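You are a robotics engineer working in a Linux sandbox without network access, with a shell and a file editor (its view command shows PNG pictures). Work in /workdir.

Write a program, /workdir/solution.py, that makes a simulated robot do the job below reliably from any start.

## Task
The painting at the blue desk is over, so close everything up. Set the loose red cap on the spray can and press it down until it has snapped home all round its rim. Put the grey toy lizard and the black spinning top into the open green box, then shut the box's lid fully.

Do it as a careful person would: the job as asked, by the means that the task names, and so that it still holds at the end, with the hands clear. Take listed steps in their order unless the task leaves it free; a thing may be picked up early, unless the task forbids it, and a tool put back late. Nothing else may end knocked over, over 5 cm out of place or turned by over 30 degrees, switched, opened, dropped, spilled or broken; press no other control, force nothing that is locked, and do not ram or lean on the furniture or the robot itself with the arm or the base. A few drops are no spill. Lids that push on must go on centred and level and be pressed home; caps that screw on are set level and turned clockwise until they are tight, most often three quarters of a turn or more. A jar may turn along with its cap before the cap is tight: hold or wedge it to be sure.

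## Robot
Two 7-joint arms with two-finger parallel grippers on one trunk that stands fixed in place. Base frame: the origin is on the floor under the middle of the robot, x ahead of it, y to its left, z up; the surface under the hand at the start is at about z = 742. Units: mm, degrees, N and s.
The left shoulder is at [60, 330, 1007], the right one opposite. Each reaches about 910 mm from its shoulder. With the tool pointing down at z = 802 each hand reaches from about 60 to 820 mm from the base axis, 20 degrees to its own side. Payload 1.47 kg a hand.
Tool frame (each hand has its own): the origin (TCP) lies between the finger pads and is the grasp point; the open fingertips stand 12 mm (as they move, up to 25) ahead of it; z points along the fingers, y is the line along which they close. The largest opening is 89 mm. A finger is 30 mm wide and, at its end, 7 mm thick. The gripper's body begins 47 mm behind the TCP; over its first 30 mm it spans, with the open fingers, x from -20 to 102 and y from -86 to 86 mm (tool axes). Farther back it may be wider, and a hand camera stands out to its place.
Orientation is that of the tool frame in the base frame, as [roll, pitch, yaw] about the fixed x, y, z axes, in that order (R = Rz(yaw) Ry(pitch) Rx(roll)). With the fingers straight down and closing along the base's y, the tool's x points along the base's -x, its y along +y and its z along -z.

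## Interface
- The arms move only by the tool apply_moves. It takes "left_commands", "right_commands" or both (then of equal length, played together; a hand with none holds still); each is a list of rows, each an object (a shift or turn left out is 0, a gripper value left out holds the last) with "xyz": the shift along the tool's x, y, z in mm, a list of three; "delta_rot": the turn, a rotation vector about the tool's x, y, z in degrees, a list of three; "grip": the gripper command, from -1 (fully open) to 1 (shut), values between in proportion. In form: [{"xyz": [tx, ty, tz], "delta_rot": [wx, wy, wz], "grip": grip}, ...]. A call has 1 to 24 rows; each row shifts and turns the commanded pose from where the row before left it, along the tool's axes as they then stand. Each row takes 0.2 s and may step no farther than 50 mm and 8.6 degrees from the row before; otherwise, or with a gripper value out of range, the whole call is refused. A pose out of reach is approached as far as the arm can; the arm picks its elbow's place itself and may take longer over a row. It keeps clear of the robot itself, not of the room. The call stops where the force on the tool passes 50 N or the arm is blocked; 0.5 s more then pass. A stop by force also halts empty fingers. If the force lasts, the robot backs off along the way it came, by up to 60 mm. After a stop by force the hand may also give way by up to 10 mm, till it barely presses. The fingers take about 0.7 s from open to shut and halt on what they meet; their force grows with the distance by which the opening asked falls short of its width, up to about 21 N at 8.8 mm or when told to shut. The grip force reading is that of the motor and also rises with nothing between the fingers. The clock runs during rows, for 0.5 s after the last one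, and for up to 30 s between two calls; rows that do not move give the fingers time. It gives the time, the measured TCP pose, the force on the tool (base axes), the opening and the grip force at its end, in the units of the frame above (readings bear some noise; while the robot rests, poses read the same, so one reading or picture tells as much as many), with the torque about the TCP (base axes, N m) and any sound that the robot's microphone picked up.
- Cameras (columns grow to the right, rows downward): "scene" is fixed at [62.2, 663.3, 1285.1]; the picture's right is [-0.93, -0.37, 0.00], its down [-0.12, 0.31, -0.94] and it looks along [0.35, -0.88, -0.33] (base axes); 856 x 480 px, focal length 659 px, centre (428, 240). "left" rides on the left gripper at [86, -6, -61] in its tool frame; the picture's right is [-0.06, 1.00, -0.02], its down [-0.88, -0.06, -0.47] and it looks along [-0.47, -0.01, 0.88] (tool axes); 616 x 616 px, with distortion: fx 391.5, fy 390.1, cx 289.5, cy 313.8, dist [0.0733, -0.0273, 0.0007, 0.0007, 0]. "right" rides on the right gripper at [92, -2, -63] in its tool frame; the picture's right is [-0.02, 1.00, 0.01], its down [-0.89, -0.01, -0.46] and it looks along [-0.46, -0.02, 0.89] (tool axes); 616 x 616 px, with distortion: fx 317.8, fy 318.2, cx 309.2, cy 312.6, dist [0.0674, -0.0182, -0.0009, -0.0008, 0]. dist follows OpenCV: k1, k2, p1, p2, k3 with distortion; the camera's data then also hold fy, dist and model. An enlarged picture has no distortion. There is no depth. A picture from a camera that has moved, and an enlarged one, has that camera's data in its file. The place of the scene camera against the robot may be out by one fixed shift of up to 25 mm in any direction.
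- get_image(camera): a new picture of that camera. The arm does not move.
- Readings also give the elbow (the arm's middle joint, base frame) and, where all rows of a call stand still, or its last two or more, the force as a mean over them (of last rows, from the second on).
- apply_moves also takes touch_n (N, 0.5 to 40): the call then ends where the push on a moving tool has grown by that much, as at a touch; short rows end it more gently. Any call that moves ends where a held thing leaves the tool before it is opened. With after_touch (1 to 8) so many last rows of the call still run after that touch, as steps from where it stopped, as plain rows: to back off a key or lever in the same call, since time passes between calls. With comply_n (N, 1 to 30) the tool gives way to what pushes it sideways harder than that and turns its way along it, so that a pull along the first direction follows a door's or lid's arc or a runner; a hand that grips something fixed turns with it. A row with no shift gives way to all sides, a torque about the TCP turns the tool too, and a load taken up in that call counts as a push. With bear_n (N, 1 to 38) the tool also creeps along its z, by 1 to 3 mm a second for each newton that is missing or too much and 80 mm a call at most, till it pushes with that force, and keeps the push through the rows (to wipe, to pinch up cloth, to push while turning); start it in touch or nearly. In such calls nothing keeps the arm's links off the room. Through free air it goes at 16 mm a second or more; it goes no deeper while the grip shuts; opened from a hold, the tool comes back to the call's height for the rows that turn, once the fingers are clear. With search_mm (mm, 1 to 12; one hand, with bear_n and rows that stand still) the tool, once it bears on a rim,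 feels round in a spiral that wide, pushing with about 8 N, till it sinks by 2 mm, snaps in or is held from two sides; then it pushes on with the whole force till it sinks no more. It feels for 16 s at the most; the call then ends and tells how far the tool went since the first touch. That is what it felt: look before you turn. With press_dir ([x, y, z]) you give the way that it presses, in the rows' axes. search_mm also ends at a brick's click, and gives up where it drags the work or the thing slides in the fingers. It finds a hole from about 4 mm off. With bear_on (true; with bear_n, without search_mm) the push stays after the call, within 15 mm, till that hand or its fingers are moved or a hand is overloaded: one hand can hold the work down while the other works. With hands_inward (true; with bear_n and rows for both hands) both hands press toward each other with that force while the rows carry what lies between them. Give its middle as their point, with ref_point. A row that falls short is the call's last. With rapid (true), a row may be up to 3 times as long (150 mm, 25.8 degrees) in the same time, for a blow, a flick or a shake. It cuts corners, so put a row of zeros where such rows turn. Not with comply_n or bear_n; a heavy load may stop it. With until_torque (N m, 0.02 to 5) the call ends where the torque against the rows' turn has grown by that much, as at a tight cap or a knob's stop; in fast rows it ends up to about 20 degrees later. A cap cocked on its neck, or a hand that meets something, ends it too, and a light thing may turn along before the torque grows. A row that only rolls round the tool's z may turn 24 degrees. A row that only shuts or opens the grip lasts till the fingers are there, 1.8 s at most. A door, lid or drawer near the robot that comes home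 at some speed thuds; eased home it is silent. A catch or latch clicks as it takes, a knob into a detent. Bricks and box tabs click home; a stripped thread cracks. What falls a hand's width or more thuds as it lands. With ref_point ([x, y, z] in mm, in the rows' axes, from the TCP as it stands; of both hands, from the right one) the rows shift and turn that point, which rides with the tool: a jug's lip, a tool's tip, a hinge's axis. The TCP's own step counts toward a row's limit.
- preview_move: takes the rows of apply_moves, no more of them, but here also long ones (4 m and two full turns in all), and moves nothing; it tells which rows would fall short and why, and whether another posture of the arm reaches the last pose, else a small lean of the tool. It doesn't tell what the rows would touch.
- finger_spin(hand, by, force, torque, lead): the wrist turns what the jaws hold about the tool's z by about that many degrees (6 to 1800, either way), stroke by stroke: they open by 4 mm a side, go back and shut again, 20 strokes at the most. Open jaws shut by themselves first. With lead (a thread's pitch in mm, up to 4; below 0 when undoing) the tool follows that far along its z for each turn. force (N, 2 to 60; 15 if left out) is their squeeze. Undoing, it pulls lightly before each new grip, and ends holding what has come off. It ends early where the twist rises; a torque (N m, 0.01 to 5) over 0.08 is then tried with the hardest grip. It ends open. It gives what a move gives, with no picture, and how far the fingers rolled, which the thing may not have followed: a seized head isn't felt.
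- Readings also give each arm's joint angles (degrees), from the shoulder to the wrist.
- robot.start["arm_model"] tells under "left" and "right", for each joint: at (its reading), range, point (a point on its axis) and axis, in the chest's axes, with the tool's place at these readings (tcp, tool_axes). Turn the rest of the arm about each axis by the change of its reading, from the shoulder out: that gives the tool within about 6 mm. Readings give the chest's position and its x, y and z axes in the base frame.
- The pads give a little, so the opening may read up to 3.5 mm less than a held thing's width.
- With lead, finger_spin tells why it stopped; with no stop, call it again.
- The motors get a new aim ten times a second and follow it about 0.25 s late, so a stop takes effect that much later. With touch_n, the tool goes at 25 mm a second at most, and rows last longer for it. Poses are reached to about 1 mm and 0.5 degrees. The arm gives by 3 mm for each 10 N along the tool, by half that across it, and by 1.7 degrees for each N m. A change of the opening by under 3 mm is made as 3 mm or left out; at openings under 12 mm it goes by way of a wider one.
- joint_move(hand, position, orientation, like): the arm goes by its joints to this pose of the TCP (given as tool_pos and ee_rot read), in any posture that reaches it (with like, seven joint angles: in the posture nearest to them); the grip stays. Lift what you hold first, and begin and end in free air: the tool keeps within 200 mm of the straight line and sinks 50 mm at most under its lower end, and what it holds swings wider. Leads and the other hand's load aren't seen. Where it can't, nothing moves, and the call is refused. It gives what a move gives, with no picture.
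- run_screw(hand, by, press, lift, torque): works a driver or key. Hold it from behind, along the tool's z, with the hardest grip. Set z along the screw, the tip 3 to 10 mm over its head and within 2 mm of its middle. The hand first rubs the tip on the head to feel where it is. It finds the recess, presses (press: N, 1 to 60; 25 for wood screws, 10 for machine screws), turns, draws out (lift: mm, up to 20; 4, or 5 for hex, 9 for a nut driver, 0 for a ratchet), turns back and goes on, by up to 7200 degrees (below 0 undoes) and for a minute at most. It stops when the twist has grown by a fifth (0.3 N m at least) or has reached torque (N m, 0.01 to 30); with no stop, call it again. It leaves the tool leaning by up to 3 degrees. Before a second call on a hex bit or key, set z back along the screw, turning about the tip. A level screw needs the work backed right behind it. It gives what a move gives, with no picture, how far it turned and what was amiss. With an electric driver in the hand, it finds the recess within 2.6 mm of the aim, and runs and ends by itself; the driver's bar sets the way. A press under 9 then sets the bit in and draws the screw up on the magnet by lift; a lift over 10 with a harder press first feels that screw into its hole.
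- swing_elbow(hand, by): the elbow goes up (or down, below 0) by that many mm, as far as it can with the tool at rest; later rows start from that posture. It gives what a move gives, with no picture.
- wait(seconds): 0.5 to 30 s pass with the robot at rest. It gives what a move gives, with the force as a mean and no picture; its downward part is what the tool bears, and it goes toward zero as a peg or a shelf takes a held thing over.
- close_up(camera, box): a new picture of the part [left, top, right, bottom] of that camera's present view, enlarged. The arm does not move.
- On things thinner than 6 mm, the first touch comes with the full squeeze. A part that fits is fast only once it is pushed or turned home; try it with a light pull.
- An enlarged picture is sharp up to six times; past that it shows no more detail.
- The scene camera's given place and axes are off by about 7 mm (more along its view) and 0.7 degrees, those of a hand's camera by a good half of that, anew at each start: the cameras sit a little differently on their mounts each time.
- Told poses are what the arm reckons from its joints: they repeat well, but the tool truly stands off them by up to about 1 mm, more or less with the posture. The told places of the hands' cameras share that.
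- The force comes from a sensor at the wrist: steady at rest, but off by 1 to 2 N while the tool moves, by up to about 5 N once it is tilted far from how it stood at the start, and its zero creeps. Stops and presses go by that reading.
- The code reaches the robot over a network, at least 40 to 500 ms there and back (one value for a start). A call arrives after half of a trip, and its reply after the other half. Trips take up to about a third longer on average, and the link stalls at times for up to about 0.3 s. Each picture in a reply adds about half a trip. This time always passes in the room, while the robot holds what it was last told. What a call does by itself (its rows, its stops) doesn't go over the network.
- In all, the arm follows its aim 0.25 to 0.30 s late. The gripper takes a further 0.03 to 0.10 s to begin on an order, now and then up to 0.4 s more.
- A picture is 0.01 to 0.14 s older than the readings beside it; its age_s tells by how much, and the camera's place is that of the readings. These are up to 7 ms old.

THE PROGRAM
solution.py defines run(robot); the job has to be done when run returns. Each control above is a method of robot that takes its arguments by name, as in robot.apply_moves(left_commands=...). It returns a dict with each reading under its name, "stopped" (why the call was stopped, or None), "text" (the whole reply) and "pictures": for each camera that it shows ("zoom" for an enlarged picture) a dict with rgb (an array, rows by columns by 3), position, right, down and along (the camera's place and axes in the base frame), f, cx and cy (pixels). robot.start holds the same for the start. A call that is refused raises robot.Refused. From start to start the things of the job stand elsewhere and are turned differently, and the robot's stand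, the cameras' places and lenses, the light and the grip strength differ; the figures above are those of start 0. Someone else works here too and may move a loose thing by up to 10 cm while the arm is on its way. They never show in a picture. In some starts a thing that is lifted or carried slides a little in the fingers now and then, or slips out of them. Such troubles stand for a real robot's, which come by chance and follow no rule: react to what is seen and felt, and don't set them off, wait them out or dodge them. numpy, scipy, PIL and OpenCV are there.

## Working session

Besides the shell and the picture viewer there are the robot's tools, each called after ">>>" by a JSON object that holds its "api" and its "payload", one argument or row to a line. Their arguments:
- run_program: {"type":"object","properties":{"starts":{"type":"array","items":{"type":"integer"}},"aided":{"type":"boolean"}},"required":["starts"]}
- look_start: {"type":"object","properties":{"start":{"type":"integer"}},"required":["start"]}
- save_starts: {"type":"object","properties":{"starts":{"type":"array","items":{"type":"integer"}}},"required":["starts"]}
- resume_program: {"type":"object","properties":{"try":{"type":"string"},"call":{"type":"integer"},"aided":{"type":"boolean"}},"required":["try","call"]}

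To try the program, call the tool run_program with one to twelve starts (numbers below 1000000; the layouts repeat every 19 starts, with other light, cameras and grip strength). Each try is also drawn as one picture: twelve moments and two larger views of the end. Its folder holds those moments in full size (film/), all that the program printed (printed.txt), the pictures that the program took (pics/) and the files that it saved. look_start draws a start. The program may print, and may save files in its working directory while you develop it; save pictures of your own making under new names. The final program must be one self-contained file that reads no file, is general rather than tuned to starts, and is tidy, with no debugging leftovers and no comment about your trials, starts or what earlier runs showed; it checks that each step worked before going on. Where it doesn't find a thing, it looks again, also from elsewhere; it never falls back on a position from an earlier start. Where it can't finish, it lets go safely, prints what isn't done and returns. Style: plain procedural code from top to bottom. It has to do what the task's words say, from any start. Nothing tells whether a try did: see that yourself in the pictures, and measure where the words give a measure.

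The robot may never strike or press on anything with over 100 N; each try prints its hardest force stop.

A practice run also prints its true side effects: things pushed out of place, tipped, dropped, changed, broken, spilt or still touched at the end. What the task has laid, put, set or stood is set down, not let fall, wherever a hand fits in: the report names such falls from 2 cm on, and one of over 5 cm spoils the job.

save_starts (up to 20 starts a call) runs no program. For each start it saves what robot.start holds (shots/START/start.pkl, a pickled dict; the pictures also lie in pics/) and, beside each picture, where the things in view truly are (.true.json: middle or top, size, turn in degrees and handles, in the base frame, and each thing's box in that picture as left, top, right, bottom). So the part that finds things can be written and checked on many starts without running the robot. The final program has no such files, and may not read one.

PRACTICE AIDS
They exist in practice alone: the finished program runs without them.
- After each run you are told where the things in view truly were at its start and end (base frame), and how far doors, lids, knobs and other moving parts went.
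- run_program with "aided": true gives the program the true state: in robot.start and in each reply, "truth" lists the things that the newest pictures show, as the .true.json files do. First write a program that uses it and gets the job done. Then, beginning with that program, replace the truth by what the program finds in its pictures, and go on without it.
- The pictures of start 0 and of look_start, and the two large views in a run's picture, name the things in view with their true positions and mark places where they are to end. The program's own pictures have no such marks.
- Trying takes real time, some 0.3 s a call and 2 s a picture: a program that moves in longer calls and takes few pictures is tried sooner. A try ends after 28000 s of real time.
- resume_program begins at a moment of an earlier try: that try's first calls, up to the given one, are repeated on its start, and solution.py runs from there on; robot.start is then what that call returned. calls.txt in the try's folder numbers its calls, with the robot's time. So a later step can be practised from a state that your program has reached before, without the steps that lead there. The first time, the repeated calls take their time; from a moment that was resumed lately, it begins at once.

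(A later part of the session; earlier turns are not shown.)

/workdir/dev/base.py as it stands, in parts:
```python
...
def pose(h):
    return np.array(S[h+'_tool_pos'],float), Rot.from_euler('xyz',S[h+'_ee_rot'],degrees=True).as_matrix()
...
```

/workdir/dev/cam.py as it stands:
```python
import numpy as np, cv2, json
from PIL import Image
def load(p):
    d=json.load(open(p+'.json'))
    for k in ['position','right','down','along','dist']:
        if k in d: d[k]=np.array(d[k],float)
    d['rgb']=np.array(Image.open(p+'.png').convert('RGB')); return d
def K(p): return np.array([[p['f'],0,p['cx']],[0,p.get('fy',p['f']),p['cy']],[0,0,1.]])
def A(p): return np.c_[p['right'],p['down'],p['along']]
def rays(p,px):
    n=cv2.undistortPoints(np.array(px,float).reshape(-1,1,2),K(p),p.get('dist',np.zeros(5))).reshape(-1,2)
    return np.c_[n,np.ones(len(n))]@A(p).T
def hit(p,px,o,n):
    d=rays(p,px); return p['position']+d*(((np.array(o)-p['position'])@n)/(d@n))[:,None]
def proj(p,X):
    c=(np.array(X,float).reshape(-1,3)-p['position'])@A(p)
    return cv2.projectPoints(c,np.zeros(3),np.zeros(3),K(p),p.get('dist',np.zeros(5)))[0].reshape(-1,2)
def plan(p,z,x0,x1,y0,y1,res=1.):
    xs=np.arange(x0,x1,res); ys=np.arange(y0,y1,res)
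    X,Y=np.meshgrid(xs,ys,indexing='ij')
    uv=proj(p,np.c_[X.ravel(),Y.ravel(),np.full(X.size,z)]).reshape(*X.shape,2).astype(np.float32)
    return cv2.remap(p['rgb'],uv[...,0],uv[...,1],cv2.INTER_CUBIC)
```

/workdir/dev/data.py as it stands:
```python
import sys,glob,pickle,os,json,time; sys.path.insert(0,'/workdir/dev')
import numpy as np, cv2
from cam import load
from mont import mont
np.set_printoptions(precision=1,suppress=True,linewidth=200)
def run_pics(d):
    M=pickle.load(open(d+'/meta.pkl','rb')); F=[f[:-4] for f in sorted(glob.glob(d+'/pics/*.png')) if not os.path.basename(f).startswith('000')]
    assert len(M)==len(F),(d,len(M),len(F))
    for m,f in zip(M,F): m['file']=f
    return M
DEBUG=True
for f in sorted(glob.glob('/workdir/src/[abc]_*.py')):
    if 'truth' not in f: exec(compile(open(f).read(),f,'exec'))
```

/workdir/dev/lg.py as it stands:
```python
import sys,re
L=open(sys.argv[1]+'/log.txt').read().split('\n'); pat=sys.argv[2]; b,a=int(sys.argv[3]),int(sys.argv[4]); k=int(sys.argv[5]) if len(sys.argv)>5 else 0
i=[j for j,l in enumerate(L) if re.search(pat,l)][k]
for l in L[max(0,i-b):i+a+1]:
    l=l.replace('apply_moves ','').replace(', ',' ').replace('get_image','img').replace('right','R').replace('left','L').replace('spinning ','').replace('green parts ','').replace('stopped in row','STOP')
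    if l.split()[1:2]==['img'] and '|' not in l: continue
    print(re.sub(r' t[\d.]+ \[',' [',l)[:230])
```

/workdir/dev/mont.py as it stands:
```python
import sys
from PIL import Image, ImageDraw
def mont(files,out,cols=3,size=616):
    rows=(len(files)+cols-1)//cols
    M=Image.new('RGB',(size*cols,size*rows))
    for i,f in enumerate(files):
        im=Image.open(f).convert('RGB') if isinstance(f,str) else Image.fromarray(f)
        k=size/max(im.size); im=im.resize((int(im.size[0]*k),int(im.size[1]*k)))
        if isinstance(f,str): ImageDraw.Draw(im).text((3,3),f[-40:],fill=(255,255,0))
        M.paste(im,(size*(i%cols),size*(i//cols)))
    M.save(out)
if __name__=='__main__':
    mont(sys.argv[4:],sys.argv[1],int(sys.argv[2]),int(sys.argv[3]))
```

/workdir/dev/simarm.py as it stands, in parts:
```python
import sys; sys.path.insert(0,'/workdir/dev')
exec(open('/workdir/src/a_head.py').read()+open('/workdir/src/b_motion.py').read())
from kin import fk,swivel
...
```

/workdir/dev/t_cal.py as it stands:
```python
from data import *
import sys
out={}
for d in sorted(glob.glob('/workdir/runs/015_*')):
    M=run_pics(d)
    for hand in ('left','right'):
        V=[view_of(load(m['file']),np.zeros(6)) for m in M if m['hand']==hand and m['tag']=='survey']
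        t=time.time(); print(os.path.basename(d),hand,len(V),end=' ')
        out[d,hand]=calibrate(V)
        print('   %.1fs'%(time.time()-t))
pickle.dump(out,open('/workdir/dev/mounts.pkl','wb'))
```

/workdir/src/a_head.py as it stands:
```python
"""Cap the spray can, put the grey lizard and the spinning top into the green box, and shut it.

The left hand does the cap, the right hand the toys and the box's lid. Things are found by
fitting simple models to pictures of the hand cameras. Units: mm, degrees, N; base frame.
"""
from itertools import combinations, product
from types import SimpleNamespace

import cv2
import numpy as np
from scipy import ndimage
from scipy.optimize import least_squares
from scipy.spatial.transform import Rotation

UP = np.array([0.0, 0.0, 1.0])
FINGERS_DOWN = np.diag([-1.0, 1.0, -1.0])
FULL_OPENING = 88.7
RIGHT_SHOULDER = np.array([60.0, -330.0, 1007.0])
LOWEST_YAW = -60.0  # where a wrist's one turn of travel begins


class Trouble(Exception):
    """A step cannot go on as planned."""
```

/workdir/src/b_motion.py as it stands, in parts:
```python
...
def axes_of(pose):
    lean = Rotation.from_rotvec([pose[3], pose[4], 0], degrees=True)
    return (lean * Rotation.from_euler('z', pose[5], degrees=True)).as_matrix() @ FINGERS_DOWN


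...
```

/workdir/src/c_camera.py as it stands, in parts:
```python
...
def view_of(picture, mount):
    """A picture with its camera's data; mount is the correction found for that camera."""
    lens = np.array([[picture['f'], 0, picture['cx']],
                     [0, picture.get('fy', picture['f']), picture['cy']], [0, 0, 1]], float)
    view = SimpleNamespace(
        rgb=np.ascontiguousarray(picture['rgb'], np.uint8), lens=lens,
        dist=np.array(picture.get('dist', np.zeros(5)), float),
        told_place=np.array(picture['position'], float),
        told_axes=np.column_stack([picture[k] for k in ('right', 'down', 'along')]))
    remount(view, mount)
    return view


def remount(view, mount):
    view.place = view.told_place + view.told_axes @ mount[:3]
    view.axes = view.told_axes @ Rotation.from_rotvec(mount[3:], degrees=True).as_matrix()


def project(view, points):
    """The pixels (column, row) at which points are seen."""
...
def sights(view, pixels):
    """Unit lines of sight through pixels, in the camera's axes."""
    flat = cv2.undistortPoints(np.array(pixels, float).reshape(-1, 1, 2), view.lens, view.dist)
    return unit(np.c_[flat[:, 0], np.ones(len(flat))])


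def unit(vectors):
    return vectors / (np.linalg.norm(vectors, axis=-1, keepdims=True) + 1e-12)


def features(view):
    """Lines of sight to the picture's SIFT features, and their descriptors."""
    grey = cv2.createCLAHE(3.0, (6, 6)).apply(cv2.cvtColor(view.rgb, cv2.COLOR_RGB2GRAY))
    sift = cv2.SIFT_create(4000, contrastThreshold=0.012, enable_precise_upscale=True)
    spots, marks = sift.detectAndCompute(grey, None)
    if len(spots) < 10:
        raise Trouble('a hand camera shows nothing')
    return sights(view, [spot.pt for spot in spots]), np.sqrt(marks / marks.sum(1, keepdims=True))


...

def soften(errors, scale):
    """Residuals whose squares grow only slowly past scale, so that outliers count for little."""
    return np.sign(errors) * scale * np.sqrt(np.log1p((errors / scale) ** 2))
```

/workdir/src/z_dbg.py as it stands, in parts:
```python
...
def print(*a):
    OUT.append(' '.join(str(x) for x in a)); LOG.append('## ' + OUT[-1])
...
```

View /workdir/v/a.png

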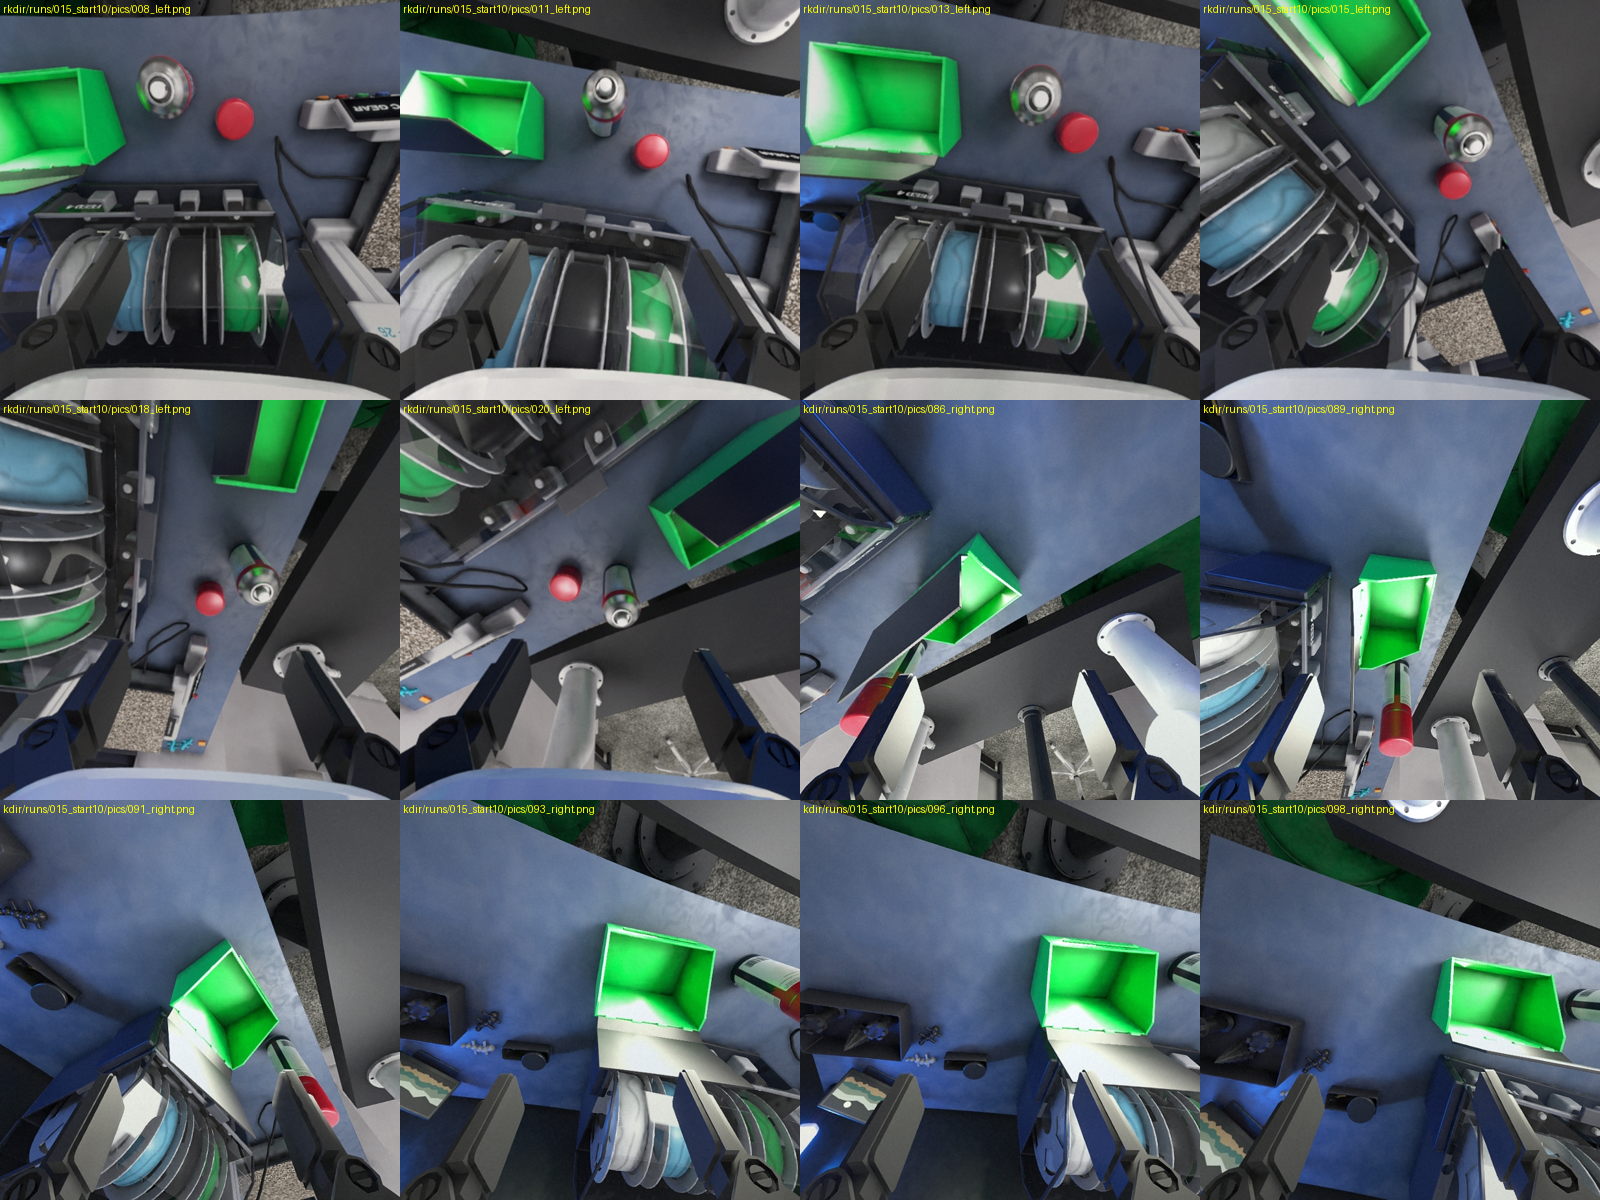

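```bash
cd /workdir; python - <<'E'
s=open('src/c_camera.py').read()
i=s.index('def features(view)')
s=s[:i]+'''def soften(errors, scale):
    """Residuals whose squares grow only slowly past scale, so that outliers count for little."""
    return np.sign(errors) * scale * np.sqrt(np.log1p((errors / scale) ** 2))


def features(view):
    """Lines of sight to the picture's SIFT features, and their descriptors."""
    grey = cv2.createCLAHE(3.0, (6, 6)).apply(cv2.cvtColor(view.rgb, cv2.COLOR_RGB2GRAY))
    sift = cv2.SIFT_create(4000, contrastThreshold=0.012, enable_precise_upscale=True)
    spots, marks = sift.detectAndCompute(grey, None)
    if len(spots) < 10:
        raise Trouble('a hand camera shows nothing')
    return sights(view, [spot.pt for spot in spots]), np.sqrt(marks / marks.sum(1, keepdims=True))


def twins(one, two):
    """The numbers, in pairs, of the features that two views share."""
    (sight1, marks1), (sight2, marks2) = one.features, two.features
    base = unit(two.place - one.place)
    ray1, ray2 = np.float32(sight1 @ one.axes.T), np.float32(sight2 @ two.axes.T)
    may_meet = np.abs(np.float32(unit(np.cross(base, ray1))) @ ray2.T) < 0.06
    may_meet &= (ray1 @ base)[:, None] > ray2 @ base
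    alike = marks1 @ marks2.T * may_meet
    first, second = np.arange(len(alike)), alike.argmax(1)
    best, mutual = alike[first, second], alike.argmax(0)[second] == first
    alike[first, second] = 0
    sure = mutual & (best > 0.92) & (1 - best < 0.55 * (1 - alike.max(1)))
    sure &= np.linalg.norm(sight1 - sight2[second], axis=1) > 0.01  # else it is on the hand itself
    return np.c_[first, second][sure][np.argsort(-best[sure])[:200]]


def calibrate(views):
    """How the camera truly sits on its hand: all lines of sight to one feature have to meet."""
    for view in views:
        view.features = features(view)
    counts = [len(view.features[0]) for view in views]
    firsts = np.cumsum([0] + counts)
    links = np.concatenate([twins(views[i], views[j]) + firsts[[i, j]]
                            for i, j in combinations(range(len(views)), 2)])
    graph = sparse.coo_matrix((np.ones(len(links)), links.T), shape=(firsts[-1], firsts[-1]))
    used = np.unique(links)
    track = np.unique(sparse.csgraph.connected_components(graph)[1][used], return_inverse=True)[1]
    gather = sparse.csr_matrix((np.ones(len(used)), (track, np.arange(len(used)))))
    owner = np.repeat(np.arange(len(views)), counts)[used]
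    sight = np.concatenate([view.features[0] for view in views])[used]

    def misses(values):
        """In pixels, given the mount and each view's own small error of pose."""
        for view, own in zip(views, values[6:].reshape(-1, 6)):
            remount(view, values[:6] + own)
        eye = np.array([view.place for view in views])[owner]
        ray = np.einsum('nij,nj->ni', np.array([view.axes for view in views])[owner], sight)
        across = np.eye(3) * (1 + 1e-9) - ray[:, :, None] * ray[:, None]
        meeting = np.linalg.solve((gather @ across.reshape(-1, 9)).reshape(-1, 3, 3),
                                  (gather @ np.einsum('nij,nj->ni', across, eye))[..., None])
        return np.cross(ray, unit(meeting[track, :, 0] - eye)) * views[0].lens[0, 0]

    spread = np.repeat([3, 0.3] + [0.25, 0.03] * len(views), 3)
    values = np.zeros(len(spread))
    for gate in (14, 6, 2.5, 1):
        good = (gather @ (np.linalg.norm(misses(values), axis=1) > gate))[track] == 0
        values = least_squares(
            lambda v: np.r_[soften(misses(v)[good].ravel(), gate / 4) / 0.3, v / spread],
            values, x_scale=spread, max_nfev=6).x
    if DEBUG: e = np.linalg.norm(misses(values), axis=1); print('cal', len(e), (e < 1).sum(), np.median(e[e < 1]).round(2), values[:3], values[3:6] * 10, np.bincount(owner[good]), np.std(values[6:] / spread[6:]).round(2), end='')
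    for view in views:
        remount(view, values[:6])
    return values[:6]
'''
open('src/c_camera.py','w').write(s)
s=open('src/a_head.py').read().replace('from scipy import ndimage','from scipy import ndimage, sparse')
open('src/a_head.py','w').write(s)
E
cd dev; export OMP_NUM_THREADS=1; python t_cal.py; python t_cap0.py
```

```text
015_start0 left 6 cal 2677 2274 0.25 [ 0.9 -3.2  8.2] [-2.4  1.1  2. ] [246 414 415 540 433 215] 0.98   2.7s
015_start0 right 6 cal 1932 1311 0.52 [1.3 1.6 0.4] [-0.8 -1.7  3.3] [ 58 154 205 278 279 249] 0.81   1.8s
015_start1 left 6 cal 3241 3024 0.2 [1.4 1.7 3.5] [-3.5  0.9  0.7] [443 646 491 676 432 329] 0.81   2.9s
015_start1 right 6 cal 2186 1155 0.46 [ 0.5 -1.5  7.1] [ 0.4 -1.3 -0. ] [ 85 116 207 307 285  69] 0.95   2.6s
015_start10 left 6 cal 1445 700 0.21 [-1.4  2.   3. ] [-1.7 -0.2  1.3] [183  61 192  92 101  60] 1.25   2.2s
015_start10 right 6 cal 1396 868 0.31 [-0.1 -0.9 -1.3] [ 3.1 -1.9  2.8] [ 30  88 126 244 246 106] 0.81   2.1s
015_start11 left 6 cal 2581 2225 0.18 [-3.7 -1.   1.4] [0.3 0.1 1.1] [423 403 459 485 314 124] 0.61   3.1s
015_start11 right 6 cal 1788 1100 0.43 [-2.   3.2  5.2] [-3.6  3.2  0.8] [ 53 172 191 242 257 164] 0.97   2.4s
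015_start14 left 6 cal 2696 2229 0.21 [ 1.8 -2.2 -0.2] [-1.6  3.1  2.1] [407 435 435 507 294 122] 0.74   2.8s
015_start14 right 6 cal 2430 1882 0.31 [ 1.9 -2.  -4.4] [-2.5 -0.3 -2.7] [ 88 212 458 405 362 336] 1.37   2.7s
015_start4 left 6 cal 3006 2390 0.45 [ 1.   0.6 -2.4] [0.7 1.3 4. ] [398 496 417 567 376 145] 1.29   2.8s
015_start4 right 6 cal 1506 877 0.53 [-2.8  0.3  8.3] [ 2.3 -0.4 -1.9] [ 41  73 142 245 259  62] 1.08   2.4s
015_start5 left 6 cal 2896 2383 0.37 [-2.5  3.5 -6.1] [-3.5 -2.9 -0.5] [327 515 415 510 355 233] 1.36   2.5s
015_start5 right 6 cal 1620 640 0.58 [-0.4  0.4  6. ] [-3.2 -5.4  1.8] [ 26  63 101 172 197  95] 0.64   2.2s
015_start6 left 6 cal 1797 1299 0.29 [-1.   1.9 -0.8] [-4.3  0.4 -0.3] [345 221 337 174 128  87] 0.81   1.9s
015_start6 right 6 cal 1144 543 0.46 [-2.2 -0.7  0.7] [-3.3 -3.2 -0.3] [ 13  36  86 192 211  71] 0.97   1.5s
{'name': 'lid', 'centre': [453.0, 137.0, 766.0], 'size': [64.0, 64.0, 50.0], 'yaw': -96.0, 'tilt': 0, 'foot_top_z': [742.0, 791.0]}
[510. 824.  97.  27.]
_start0 9 [-0.3  0.8  0.4 -2.1] 0.46 [-0.3  1.4 -1.6 -1.4] 0.66 [ 1.4  1.7 -2.7 -0. ] 0.79 [ 2.   0.4 -0.8 -0.3] 0.90
_start1 9 [-0.   0.2  2.2 -1.7] 0.25 [ 0.6 -0.1 -1.4 -1.4] 0.58 [ 3.3  0.3 -4.9 -0. ] 0.74 [  4.2  -4.3 -16.1   1.5] 1.18
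start10 9 [ 0.5 -1.   0.4 -5.1] 0.60 [-0.5  2.3 -8.8 -4.4] 0.95 [  3.    3.9 -17.6  -0. ] 0.61 [ -2.3   2.5 -12.7  -2.8] 0.74
start11 9 [-0.1 -0.1  1.3 -1.1] 0.44 [ 0.7  0.4 -1.2 -1.2] 0.57 [ 4.6  0.  -3.5 -0. ] 0.78 [-0.1  3.2  2.6 -0.9] 0.90
start14 9 [ 0.7  0.1  0.6 -0. ] 0.40 [ 1.1 -0.2 -2.3  0.5] 0.60 [ 1.7 -0.2 -1.9 -0. ] 0.38 [ 0.5 -4.1  7.3 -0.7] 0.93
_start4 9 [ 0.2  0.6  4.5 -3. ] 0.38 [ 0.6  0.3 -1.5 -1.9] 0.71 [ 3.4 -0.1 -6.9 -0. ] 0.40 [ 1.3 -0.7  7.3 -3.5] 1.04
_start5 9 [-0.1  0.8 -1.4 -1.6] 0.49 [ 0.3  1.3 -2.8 -1.4] 0.43 [ 2.3  1.9 -4.6 -0. ] 0.42 [ -2.2   4.3 -18.1   0.1] 1.43
_start6 9 [-0.4 -0.4  2.  -2.8] 0.40 [-0.2  0.6 -1.1 -2.1] 0.46 [ 2.2  1.5 -4.2 -0. ] 0.31 [ -0.5   1.9 -15.1  -0.4] 0.69
```

```bash
cd /workdir; python - <<'E'
s=open('src/c_camera.py').read()
i=s.index('def soften('); j=s.index('def features(')
s=s[:i]+'''def fit(misses, guess, spread, coarse, fine):
    """The values near a guess that make most misses small; what counts as small shrinks from
    coarse to fine. spread tells how far each value is likely to lie from the guess."""
    spread = np.array(spread, float)
    shift, steps = np.zeros(len(spread)), np.diag(spread) * 0.01
    for scale in np.r_[np.geomspace(coarse, fine, 12), [fine] * 3]:
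        values = guess + spread * shift
        now = misses(values).ravel() / scale
        slopes = np.array([misses(values + step).ravel() / scale - now for step in steps]) * 100
        pull = slopes * 4 / (1 + now ** 2) ** 2
        shift -= np.linalg.solve(pull @ slopes.T + np.eye(len(spread)), pull @ now + shift)
    return guess + spread * shift


'''+s[j:]
i=s.index('    values = np.zeros(len(spread))\n    for gate'); j=s.index('    if DEBUG')
s=s[:i]+'    values = fit(misses, 0 * spread, spread, 12, 0.4)\n'+s[j:].replace('owner[good]','owner[e<.5]')
open('src/c_camera.py','w').write(s)
E
cd dev; cat >> data.py <<'E'
def soften(errors, scale): return np.sign(errors) * scale * np.sqrt(np.log1p((errors / scale) ** 2))
from scipy.optimize import least_squares
E
export OMP_NUM_THREADS=1; python t_cal.py; python t_cap0.py; cat ../runs/015_start10/pics/011_left.json;  cat ../runs/015_start1/pics/010_left.json
```

```text
015_start0 left 6 cal 2677 2279 0.24 [ 0.9 -3.4  9.7] [-2.8  1.2  1.6] [176 342 350 472 314 112] 1.45   2.2s
015_start0 right 6 cal 1932 1330 0.5 [ 1.1  1.2 -0.1] [-2.1 -1.   3. ] [ 39  98 147  92  99 183] 1.44   1.6s
015_start1 left 6 cal 3241 3023 0.2 [1.7 1.2 3.2] [-4.2  0.9 -0. ] [435 565 482 575 349 261] 1.27   2.5s
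015_start1 right 6 cal 2186 1152 0.46 [ 2.1 -4.   8.9] [-0.5 -2.   0.1] [ 51  76 138 174 167  31] 1.91   2.4s
015_start10 left 6 cal 1445 697 0.21 [-0.7  1.2  1.5] [-1.8 -0.7  1.1] [167  38 162  63  77  41] 1.47   2.0s
015_start10 right 6 cal 1396 864 0.31 [-0.3 -1.2 -3. ] [ 1.3 -0.9  1.2] [ 22  62  73 184 199  81] 1.27   1.6s
015_start11 left 6 cal 2581 2222 0.18 [-3.8 -1.4  1.8] [ 0.1 -0.   1.1] [410 361 442 447 262  90] 0.94   2.4s
015_start11 right 6 cal 1788 1091 0.44 [-1.4  1.5  6.4] [-4.6  3.1 -1.5] [ 38  90  76 146 199 124] 1.75   1.8s
015_start14 left 6 cal 2696 2230 0.21 [ 2.3 -1.2 -0.2] [-1.5  2.8  1.6] [300 393 345 477 273 106] 0.89   2.3s
015_start14 right 6 cal 2430 1912 0.3 [ 2.5 -2.4 -3.8] [-3.6  0.4 -4.5] [ 83 194 370 312 293 310] 1.53   2.3s
015_start4 left 6 cal 3006 2404 0.44 [ 1.   0.5 -1.4] [0.3 0.7 5.4] [210 203 232 311 291 127] 1.98   2.4s
015_start4 right 6 cal 1506 798 0.55 [ 2.2 -1.1  5.6] [ 2.2 -9.1  5.1] [26 35 82 41 69 37] 2.02   2.1s
015_start5 left 6 cal 2896 2406 0.36 [-3.2  4.  -6.1] [-3.7 -3.1  0.1] [182 414 212 367 250 118] 1.64   2.1s
015_start5 right 6 cal 1620 698 0.63 [0.1 0.2 6.9] [-4.2 -5.8  1.3] [12 26 54 44 86 49] 1.55   1.9s
015_start6 left 6 cal 1797 1309 0.29 [-0.4  2.1  1.1] [-4.  -0.7  0.8] [331 199 318 139 105  70] 1.25   1.5s
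015_start6 right 6 cal 1144 541 0.46 [-0.6  0.2 -0.3] [-2.6 -4.8 -0.3] [ 5 15 67 62 77 55] 1.15   1.3s
{'name': 'lid', 'centre': [453.0, 137.0, 766.0], 'size': [64.0, 64.0, 50.0], 'yaw': -96.0, 'tilt': 0, 'foot_top_z': [742.0, 791.0]}
[512. 828.  91.  29.]
_start0 9 [-0.7  0.6  1.3 -2.8] 0.48 [-0.1  1.3 -2.  -2. ] 0.54 [ 2.7  1.4 -4.3 -0. ] 0.88 [ 2.   0.4 -1.2 -0.5] 0.90
_start1 9 [ 0.1  0.2  1.4 -1.8] 0.27 [ 0.6  0.  -2.3 -1.4] 0.59 [ 3.1  0.6 -5.4 -0. ] 0.82 [  4.2  -4.3 -16.5   1.3] 1.17
start10 9 [-0.3  0.  -3.3 -4.6] 0.60 [ -0.9   2.6 -10.3  -4. ] 0.84 [  1.8   4.2 -17.3  -0. ] 0.57 [ -2.3   2.5 -13.   -3. ] 0.73
start11 9 [-0.1 -0.2  0.5 -1.3] 0.45 [ 0.7  0.4 -1.7 -1.5] 0.59 [ 5.2 -0.2 -4.5 -0. ] 0.82 [-0.1  3.2  2.2 -1. ] 0.89
start14 9 [-0.3 -0.2  3.1 -0.6] 0.43 [ 0.5  0.1 -0.7 -0.2] 0.63 [ 2.5  0.8 -1.6 -0. ] 0.48 [ 0.4 -4.1  7.  -1. ] 0.93
_start4 9 [ 0.3  0.7  5.3 -3.5] 0.41 [ 0.6  0.5  1.2 -2.7] 0.57 [ 4.2 -0.4 -8.5 -0. ] 0.48 [ 1.3 -0.7  6.7 -3.7] 1.04
_start5 9 [-0.2  0.1  1.2 -2.4] 0.42 [ 0.3  0.6 -2.1 -1.8] 0.45 [ 3.   1.  -4.7 -0. ] 0.63 [ -2.3   4.3 -18.4  -0.2] 1.46
_start6 9 [-0.5 -0.8  2.9 -3.6] 0.39 [-0.   0.7 -1.4 -2.8] 0.54 [ 3.8  1.8 -6.2 -0. ] 0.47 [ -0.5   1.9 -15.6  -0.6] 0.70
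{"position": [394.0, 126.8, 1157.3], "right": [-0.2247, 0.9745, -0.007], "down": [0.9659, 0.2236, 0.1309], "along": [0.1292, 0.0226, -0.9914], "f": 310.3, "cx": 311.5, "cy": 305.8, "fy": 310.8, "dist": [0.1, -0.0195, -0.0009, -0.001, 0], "model": "radial", "age_s": 0.036}{"position": [393.0, 127.0, 1157.3], "right": [-0.1234, 0.992, -0.0265], "down": [0.9722, 0.1262, 0.1971], "along": [0.1989, -0.0014, -0.9801], "f": 366.7, "cx": 311.5, "cy": 311.1, "fy": 366.9, "dist": [0.0655, -0.0191, -0.0, 0.0013, 0], "model": "radial", "age_s": 0.025}
```

```bash
cd /workdir; python - <<'E'
s=open('src/c_camera.py').read()
s=s.replace("""    view = SimpleNamespace(
""","""    axes = np.column_stack([picture[name] for name in ('right', 'down', 'along')])
    view = SimpleNamespace(
""").replace("told_axes=np.column_stack([picture[k] for k in ('right', 'down', 'along')]))","told_axes=Rotation.from_matrix(axes).as_matrix())")
open('src/c_camera.py','w').write(s)
E
cd dev; export OMP_NUM_THREADS=1; python t_cal.py; python t_cap0.py
```

```text
015_start0 left 6 cal 2679 2288 0.05 [ 0.6 -2.7  8.9] [-0.7  2.   0.8] [239 401 403 529 430 212] 1.18   2.1s
015_start0 right 6 cal 1932 1480 0.07 [ 1.4  1.8 -0.6] [-0.1 -2.1  4.4] [ 56 141 277 327 326 238] 0.78   1.5s
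015_start1 left 6 cal 3241 3028 0.07 [1.8 1.9 4.4] [-2.3  0.7  1.2] [440 638 487 670 428 322] 0.61   2.4s
015_start1 right 6 cal 2186 1540 0.09 [ 2.1 -2.8  7.4] [ 3.1 -3.7  2.5] [101 248 289 301 270 208] 1.73   2.2s
015_start10 left 6 cal 1443 704 0.14 [-0.6  0.7  2.2] [-2.4 -1.   1.6] [169  43 165  67  80  42] 1.53   1.8s
015_start10 right 6 cal 1396 873 0.13 [-0.2 -1.  -3. ] [ 2.4 -1.3  1.7] [ 26  73  98 225 225  82] 1.01   1.6s
015_start11 left 6 cal 2581 2231 0.07 [-4.1 -1.2  2. ] [1.2 0.5 0.4] [418 389 449 477 304 121] 0.72   2.4s
015_start11 right 6 cal 1788 1226 0.07 [-1.1  1.4  7. ] [-2.6  1.5  2.3] [ 41 177 201 259 245 165] 1.28   1.8s
015_start14 left 6 cal 2696 2311 0.08 [ 2.2 -0.9 -0.5] [-0.5  3.3  1.6] [437 412 460 496 282 108] 0.62   2.3s
015_start14 right 6 cal 2430 2028 0.09 [ 2.9 -2.7 -3.5] [-2.1 -0.4 -3.4] [ 81 197 442 456 412 322] 1.09   2.2s
015_start4 left 6 cal 3006 2599 0.06 [ 0.1  1.3 -3.3] [2.6 3.7 1.7] [438 530 474 562 378 161] 0.63   2.5s
015_start4 right 6 cal 1506 1015 0.11 [-1.9 -0.5 10.8] [ 3.2 -1.1 -1.5] [ 34  87 151 244 261 112] 1.65   2.2s
015_start5 left 6 cal 2899 2487 0.06 [-4.2  4.4 -4.4] [-1.5 -1.3 -1.6] [361 512 447 508 346 232] 1.08   2.0s
015_start5 right 6 cal 1622 1090 0.09 [-2.2  2.3  2.8] [-0.8 -3.6  3.1] [ 27  96 184 278 262 119] 1.23   2.0s
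015_start6 left 6 cal 1797 1330 0.06 [-1.   2.6  0.9] [-2.7  0.9 -1.8] [342 206 333 158 127  92] 1.27   1.7s
015_start6 right 6 cal 1148 744 0.08 [-0.7  0.5 -1.6] [-1.9 -5.6 -0. ] [ 14  43  77 216 231  71] 1.12   1.4s
{'name': 'lid', 'centre': [453.0, 137.0, 766.0], 'size': [64.0, 64.0, 50.0], 'yaw': -96.0, 'tilt': 0, 'foot_top_z': [742.0, 791.0]}
[509. 811.  92.  29.]
_start0 9 [-0.4  1.1 -0.9 -1.8] 0.48 [-0.7  1.4 -0.9 -1.5] 0.48 [ 1.6  1.6 -2.5 -0. ] 0.65 [ 2.   0.4 -0.5 -0.2] 0.89
_start1 9 [-0.1  0.1  0.8 -1.4] 0.28 [ 0.4 -0.  -1.3 -1.4] 0.43 [ 3.3  0.6 -5.  -0. ] 0.64 [  4.2  -4.3 -15.7   1.6] 1.18
start10 9 [-0.1 -0.2 -2.2 -4.5] 0.62 [-0.8  2.6 -9.9 -3.8] 0.89 [  1.2   4.  -16.5  -0. ] 0.70 [ -2.3   2.5 -12.3  -2.6] 0.74
start11 9 [-0.  -0.2 -0.3 -0.8] 0.40 [ 0.6  0.2 -1.4 -1.1] 0.55 [ 4.3 -0.1 -3.7 -0. ] 0.61 [-0.1  3.2  3.  -0.7] 0.89
start14 9 [0.3 0.5 1.4 0.2] 0.43 [ 0.6  0.1 -0.5  0.4] 0.60 [ 1.2  0.2 -0.3 -0. ] 0.50 [ 0.5 -4.1  7.6 -0.6] 0.91
_start4 9 [ 0.1  0.5  2.5 -2.4] 0.37 [ 0.3  0.1 -0.9 -1.7] 0.43 [ 2.8 -0.3 -5.3 -0. ] 0.47 [ 1.3 -0.7  7.8 -3.4] 1.05
_start5 9 [-0.3  0.5 -0.6 -1.9] 0.40 [-0.   0.4 -1.3 -1.9] 0.44 [ 3.3  0.6 -4.6 -0. ] 0.53 [ -2.2   4.3 -17.7   0.3] 1.41
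_start6 9 [-0.9 -0.4  2.6 -3. ] 0.42 [-0.5  0.6  0.  -2.5] 0.46 [ 3.1  1.7 -4.6 -0. ] 0.45 [ -0.5   1.9 -14.6  -0.2] 0.69
```

```bash
cd /workdir/dev; export OMP_NUM_THREADS=1; cat > t_cal2.py <<'E'
from data import *
import data
src=open('/workdir/src/c_camera.py').read(); src=src[src.index('def calibrate'):]
src=src.replace("values[6:].reshape","values[6:-4].reshape").replace("spread = np.repeat([3, 0.3] + [0.25, 0.03] * len(views), 3)","spread = np.r_[np.repeat([5, 0.4] + [0.25, 0.03] * len(views), 3), FREE]")
src=src.replace("[owner], sight)","[owner], unit((sight + sight[:, 2:] * np.r_[values[-3:-1], 0]) * (1 + (values[-4] + values[-1] * (1 / sight[:, 2:] ** 2 - 1)) * np.array([1, 1, 0]))))").replace("    for view in views:\n        remount(view, values[:6])\n","    print(' lens',values[-4:]*1000); global E; E=(e,owner,sight,track)\n")
exec(src)
for d,hand in (('10','left'),('1','left'),('1','right'),('4','right'),('0','left'),('6','left')):
    M=run_pics('/workdir/runs/015_start'+d)
    for FREE in ([1e-6]*4,[.05,.02,.02,.02]):
        V=[view_of(load(m['file']),np.zeros(6)) for m in M if m['hand']==hand and m['tag']=='survey']
        print(d,hand,end=' '); calibrate(V)
E
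python t_cal2.py; python lg.py ../runs/015_start10 'get_image' 3 25 | cut -c1-150
```

```text
10 left cal 1443 707 0.14 [-0.3  0.4  4.1] [-2.3 -1.8  3. ] [170  44 165  67  80  42] 1.56 lens [-0. -0.  0.  0.]
10 left cal 1443 707 0.12 [ -0.4   3.3 -15. ] [ 4.4  5.1 -0.8] [168  50 167  75  88  44] 1.56 lens [-46.5 -14.7   9.8 -19.7]
1 left cal 3241 3029 0.07 [1.7 1.7 5.2] [-2.3  0.7  1.2] [440 638 487 670 428 322] 0.56 lens [ 0.  0. -0. -0.]
1 left cal 3241 3028 0.06 [1.7 2.  2.7] [-1.2 -0.1  1.2] [441 639 490 668 428 322] 0.63 lens [-5.8  1.3  1.  -3.7]
1 right cal 2186 1545 0.09 [ 1.8 -2.5  9.5] [ 3.1 -2.6  0.6] [ 99 248 293 302 276 211] 1.37 lens [-0. -0.  0.  0.]
1 right cal 2186 1545 0.08 [ 0.7 -1.4  2. ] [ 8.6  2.  -0.7] [105 251 290 303 267 214] 1.39 lens [-19.9  -4.    7.7 -10.4]
4 right cal 1506 1011 0.11 [-1.7 -0.4 10.5] [ 3.2 -1.5 -1. ] [ 34  86 153 245 260 111] 1.58 lens [ 0. -0. -0. -0.]
4 right cal 1506 1009 0.13 [-1.1  2.4 -1.6] [1.5 2.3 0.6] [ 35  88 131 236 257  97] 1.68 lens [-25.5  -9.8 -11.4 -12.8]
0 left cal 2679 2287 0.05 [ 0.5 -3.2 11.2] [-0.7  2.1  0.4] [239 401 403 529 430 212] 1.11 lens [-0. -0.  0.  0.]
0 left cal 2679 2293 0.05 [ 0.7 -2.4  7.3] [-2.1  1.5  1.7] [240 403 404 530 433 214] 1.07 lens [-13.6  -0.3  -4.2  -3.1]
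6 left cal 1797 1330 0.07 [-1.   2.6  1. ] [-2.7  0.9 -1.9] [342 206 333 158 127  92] 1.21 lens [ 0. -0. -0. -0.]
6 left cal 1797 1333 0.07 [-0.5  3.3 -5.9] [-3.9  2.4 -0.5] [340 207 330 157 124  90] 0.84 lens [-10.1  -4.7  -3.1  -6.3]
4 L [368.0 134.2 1157.8] [180.0 0.0 180.0] w88.8 F[-0.1 0.0 0.1] q[54 -20 -16 104 -5 94 -141] e[40 383 1299]  
5 L [368.0 134.3 1157.9] [180.0 0.0 180.0] w88.8 F[0.0 -0.2 -0.1] q[54 -20 -16 104 -5 94 -141] e[40 383 1299]  
6 L [385.1 160.6 1074.9] [180.0 -0.1 -179.9] w88.8 F[-0.2 0.0 -0.2] q[52 -23 -19 120 -7 81 -144] e[30 396 1296]  
8 L [455.7 139.1 1065.1] [179.9 -22.0 -170.2] w88.8 F[-0.2 -0.1 0.2] q[46 9 -30 89 14 102 -153] e[143 278 1288]  
10 L [384.2 90.1 1074.7] [179.9 0.4 -169.7] w88.8 F[0.2 0.3 -0.3] q[56 -15 -17 114 -5 80 -128] e[56 364 1303]  
12 L [384.9 89.1 1074.6] [179.9 -0.1 -123.2] w88.8 F[-0.1 -0.4 -0.4] q[50 -14 -12 114 -3 80 -83] e[53 356 1303]  
14 L [385.5 90.6 1075.3] [179.9 -0.1 -75.9] w88.8 F[0.1 -0.3 0.2] q[47 -14 -9 114 -2 80 -37] e[49 354 1303]  
16 L [384.4 89.8 1075.1] [179.9 0.0 -28.9] w88.8 F[-0.4 -0.2 -0.1] q[41 -14 -4 114 -1 80 8] e[45 348 1304]  
## plan 15 0
18 L [345.4 201.7 1035.3] [-179.8 -0.2 -165.0] w88.8 F[0.0 -0.4 0.0] q[61 -38 -27 134 -16 80 -123] e[12 467 1266]  
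20 L [345.6 201.5 1035.5] [-179.9 -0.1 -164.9] w74.0 F[0.1 -0.5 -0.1] q[61 -38 -27 134 -16 80 -123] e[11 466 1267]  
21 L [345.2 201.2 834.4] [179.9 0.1 -165.5] w74.0 F[0.2 -0.6 -0.1] q[60 -21 -39 158 -21 40 -125] e[56 405 1295]  
22 L [345.4 200.9 834.8] [179.9 0.2 -164.9] w74.0 F[0.0 -0.2 -0.2] q[60 -21 -39 158 -20 40 -124] e[56 405 1295]  
24 L [344.8 201.2 788.6] [-179.8 -0.4 -164.9] w74.0 F[0.1 -0.2 0.1] q[64 -10 -43 160 -14 28 -130] e[86 360 1301]  
26 L [344.9 201.1 789.1] [-179.7 -0.4 -164.9] w60.8 F[0.0 0.0 0.2] q[64 -10 -43 160 -14 28 -130] e[86 360 1301]  
## cap width 60.8 62.0
27 L [344.4 200.0 977.4] [179.8 0.2 -165.0] w60.8 F[-0.2 0.1 -0.2] q[60 -37 -29 143 -18 70 -122] e[12 463 1269]   | lid: 345 200 963 t1 y-105
29 L [356.9 123.8 996.9] [-179.8 0.0 -160.1] w60.8 F[0.4 0.3 -0.2] q[64 -25 -26 133 -11 69 -115] e[45 412 1293]   | lid: 357 124 982 t0 y-100
```

```bash
cd /workdir/dev; export OMP_NUM_THREADS=1; cat > t_cal3.py <<'E'
from data import *
import data
src=open('/workdir/src/c_camera.py').read(); src=src[src.index('def calibrate'):]
src=src.replace("spread = np.repeat([3, 0.3] + [0.25, 0.03] * len(views), 3)","spread = np.repeat([3, 0.3] + [0.25, 0.03] * len(views), 3); spread[2] = .01; g = 0 * spread; g[2] = Z").replace("fit(misses, 0 * spread","fit(misses, g")
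src=src.replace("    for view in views:\n        remount(view, values[:6])\n","    print(' cost',(e**2/(e**2+.16)).sum().round(1)); global E; E=(e,owner,sight,track,values)\n")
exec(src)
M=run_pics('/workdir/runs/015_start10')
for Z in (5,0,-5,-15,-10):
    V=[view_of(load(m['file']),np.zeros(6)) for m in M if m['hand']=='left' and m['tag']=='survey']
    calibrate(V)
e,owner,sight,track,values=E
print(values[6:].reshape(-1,6)*[1,1,1,10,10,10])
ims=[]
for i,v in enumerate(V):
    im=v.rgb.copy(); n=np.bincount(track)[track]
    for q,k,m in zip(project(v,v.place+100*sight[owner==i]@v.axes.T),e[owner==i],n[owner==i]): cv2.circle(im,tuple(int(a) for a in q),3,((0,255,0) if m==2 else (0,255,255)) if k<.5 else (255,0,0),1)
    ims.append(im)
mont(ims,'/workdir/v/a.png',3,520)
E
python t_cal3.py
```

```text
cal 1443 707 0.14 [-0.4  0.3  5. ] [-2.1 -1.7  2.7] [170  45 166  68  80  43] 1.65 cost 910.9
cal 1443 698 0.13 [-1.1  1.4 -0. ] [-2.3 -0.  -0.3] [169  43 166  66  79  41] 1.38 cost 911.8
cal 1443 701 0.13 [-1.   3.6 -5. ] [-1.5 -0.8  0.4] [171  41 167  68  77  42] 1.19 cost 903.9
cal 1443 696 0.12 [ -1.1   6.2 -15. ] [-1.2 -0.5  0.3] [168  45 169  67  75  44] 1.11 cost 900.7
cal 1443 698 0.12 [ -1.2   5.  -10. ] [-1.3 -0.6  0.3] [171  43 167  66  76  44] 1.13 cost 901.3
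[[-0.1 -0.  -0.2  0.1  0.6  0.1]
 [-0.1  0.1  0.2  0.3 -0.4  0.7]
 [ 0.2  0.2 -0.5  0.2 -0.1  0.2]
 [-0.1  0.1  0.1 -0.4 -0.3 -0.9]
 [ 0.3 -0.2  0.6  0.3 -0.3 -0. ]
 [-0.1 -0.1 -0.3 -0.4  0.4 -0.1]]
```

View /workdir/v/a.png

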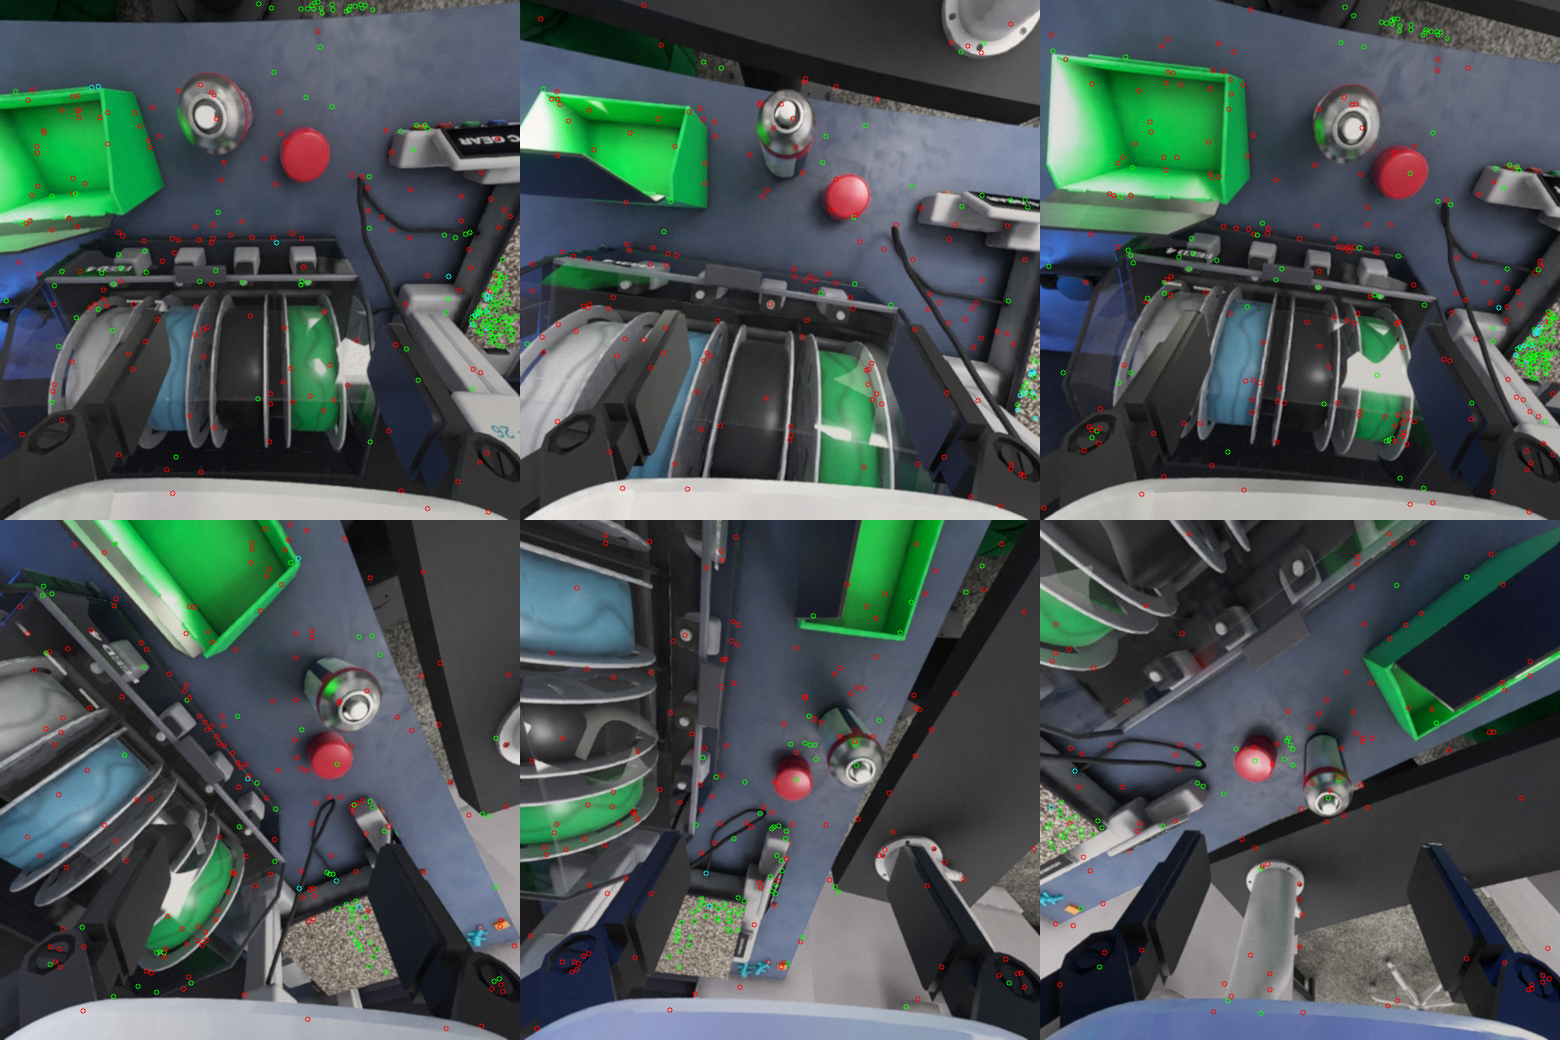

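```bash
cd /workdir/dev; export OMP_NUM_THREADS=1; cat > t_fing.py <<'E'
from data import *
MO=pickle.load(open('mounts.pkl','rb'))
ims=[]
for d,hand,k in (('4','left',5),('14','right',0)):
    d='/workdir/runs/015_start'+d
    M=[m for m in run_pics(d) if m['hand']==hand and m['width']>88]
    V=[view_of(load(m['file']),MO[d,hand]) for m in M]
    print([m['width'] for m in M][:8])
    im=np.mean([(v.rgb/255.)**.5 for v in V],0); im=np.uint8(np.clip((im-.25)*2.2,0,1)*255)
    v=V[0]; p=M[0]['pose']; h=44.35
    im=cv2.resize(im,None,fx=4,fy=4,interpolation=cv2.INTER_CUBIC)
    for s in (-1,1):
        P=np.array([(x,s*(h+t),z) for x in (-15,15) for t in (0,7) for z in (12,2,-8,-18)])
        q=project(v,P@axes_of(p).T+p[:3])*4+1.5
        for a in q: cv2.circle(im,tuple(int(x) for x in a),2,(255,0,0),-1)
        c=q.mean(0).astype(int); ims.append(im[c[1]-280:c[1]+320,max(0,c[0]-300):c[0]+300].copy())
mont(ims,'/workdir/v/a.png',2,600)
E
python t_fing.py
```

```text
[88.7, 88.7, 88.7, 88.7, 88.7, 88.7, 88.7, 88.7]
[88.8, 88.8, 88.8, 88.8, 88.8, 88.8, 88.8, 88.8]
```

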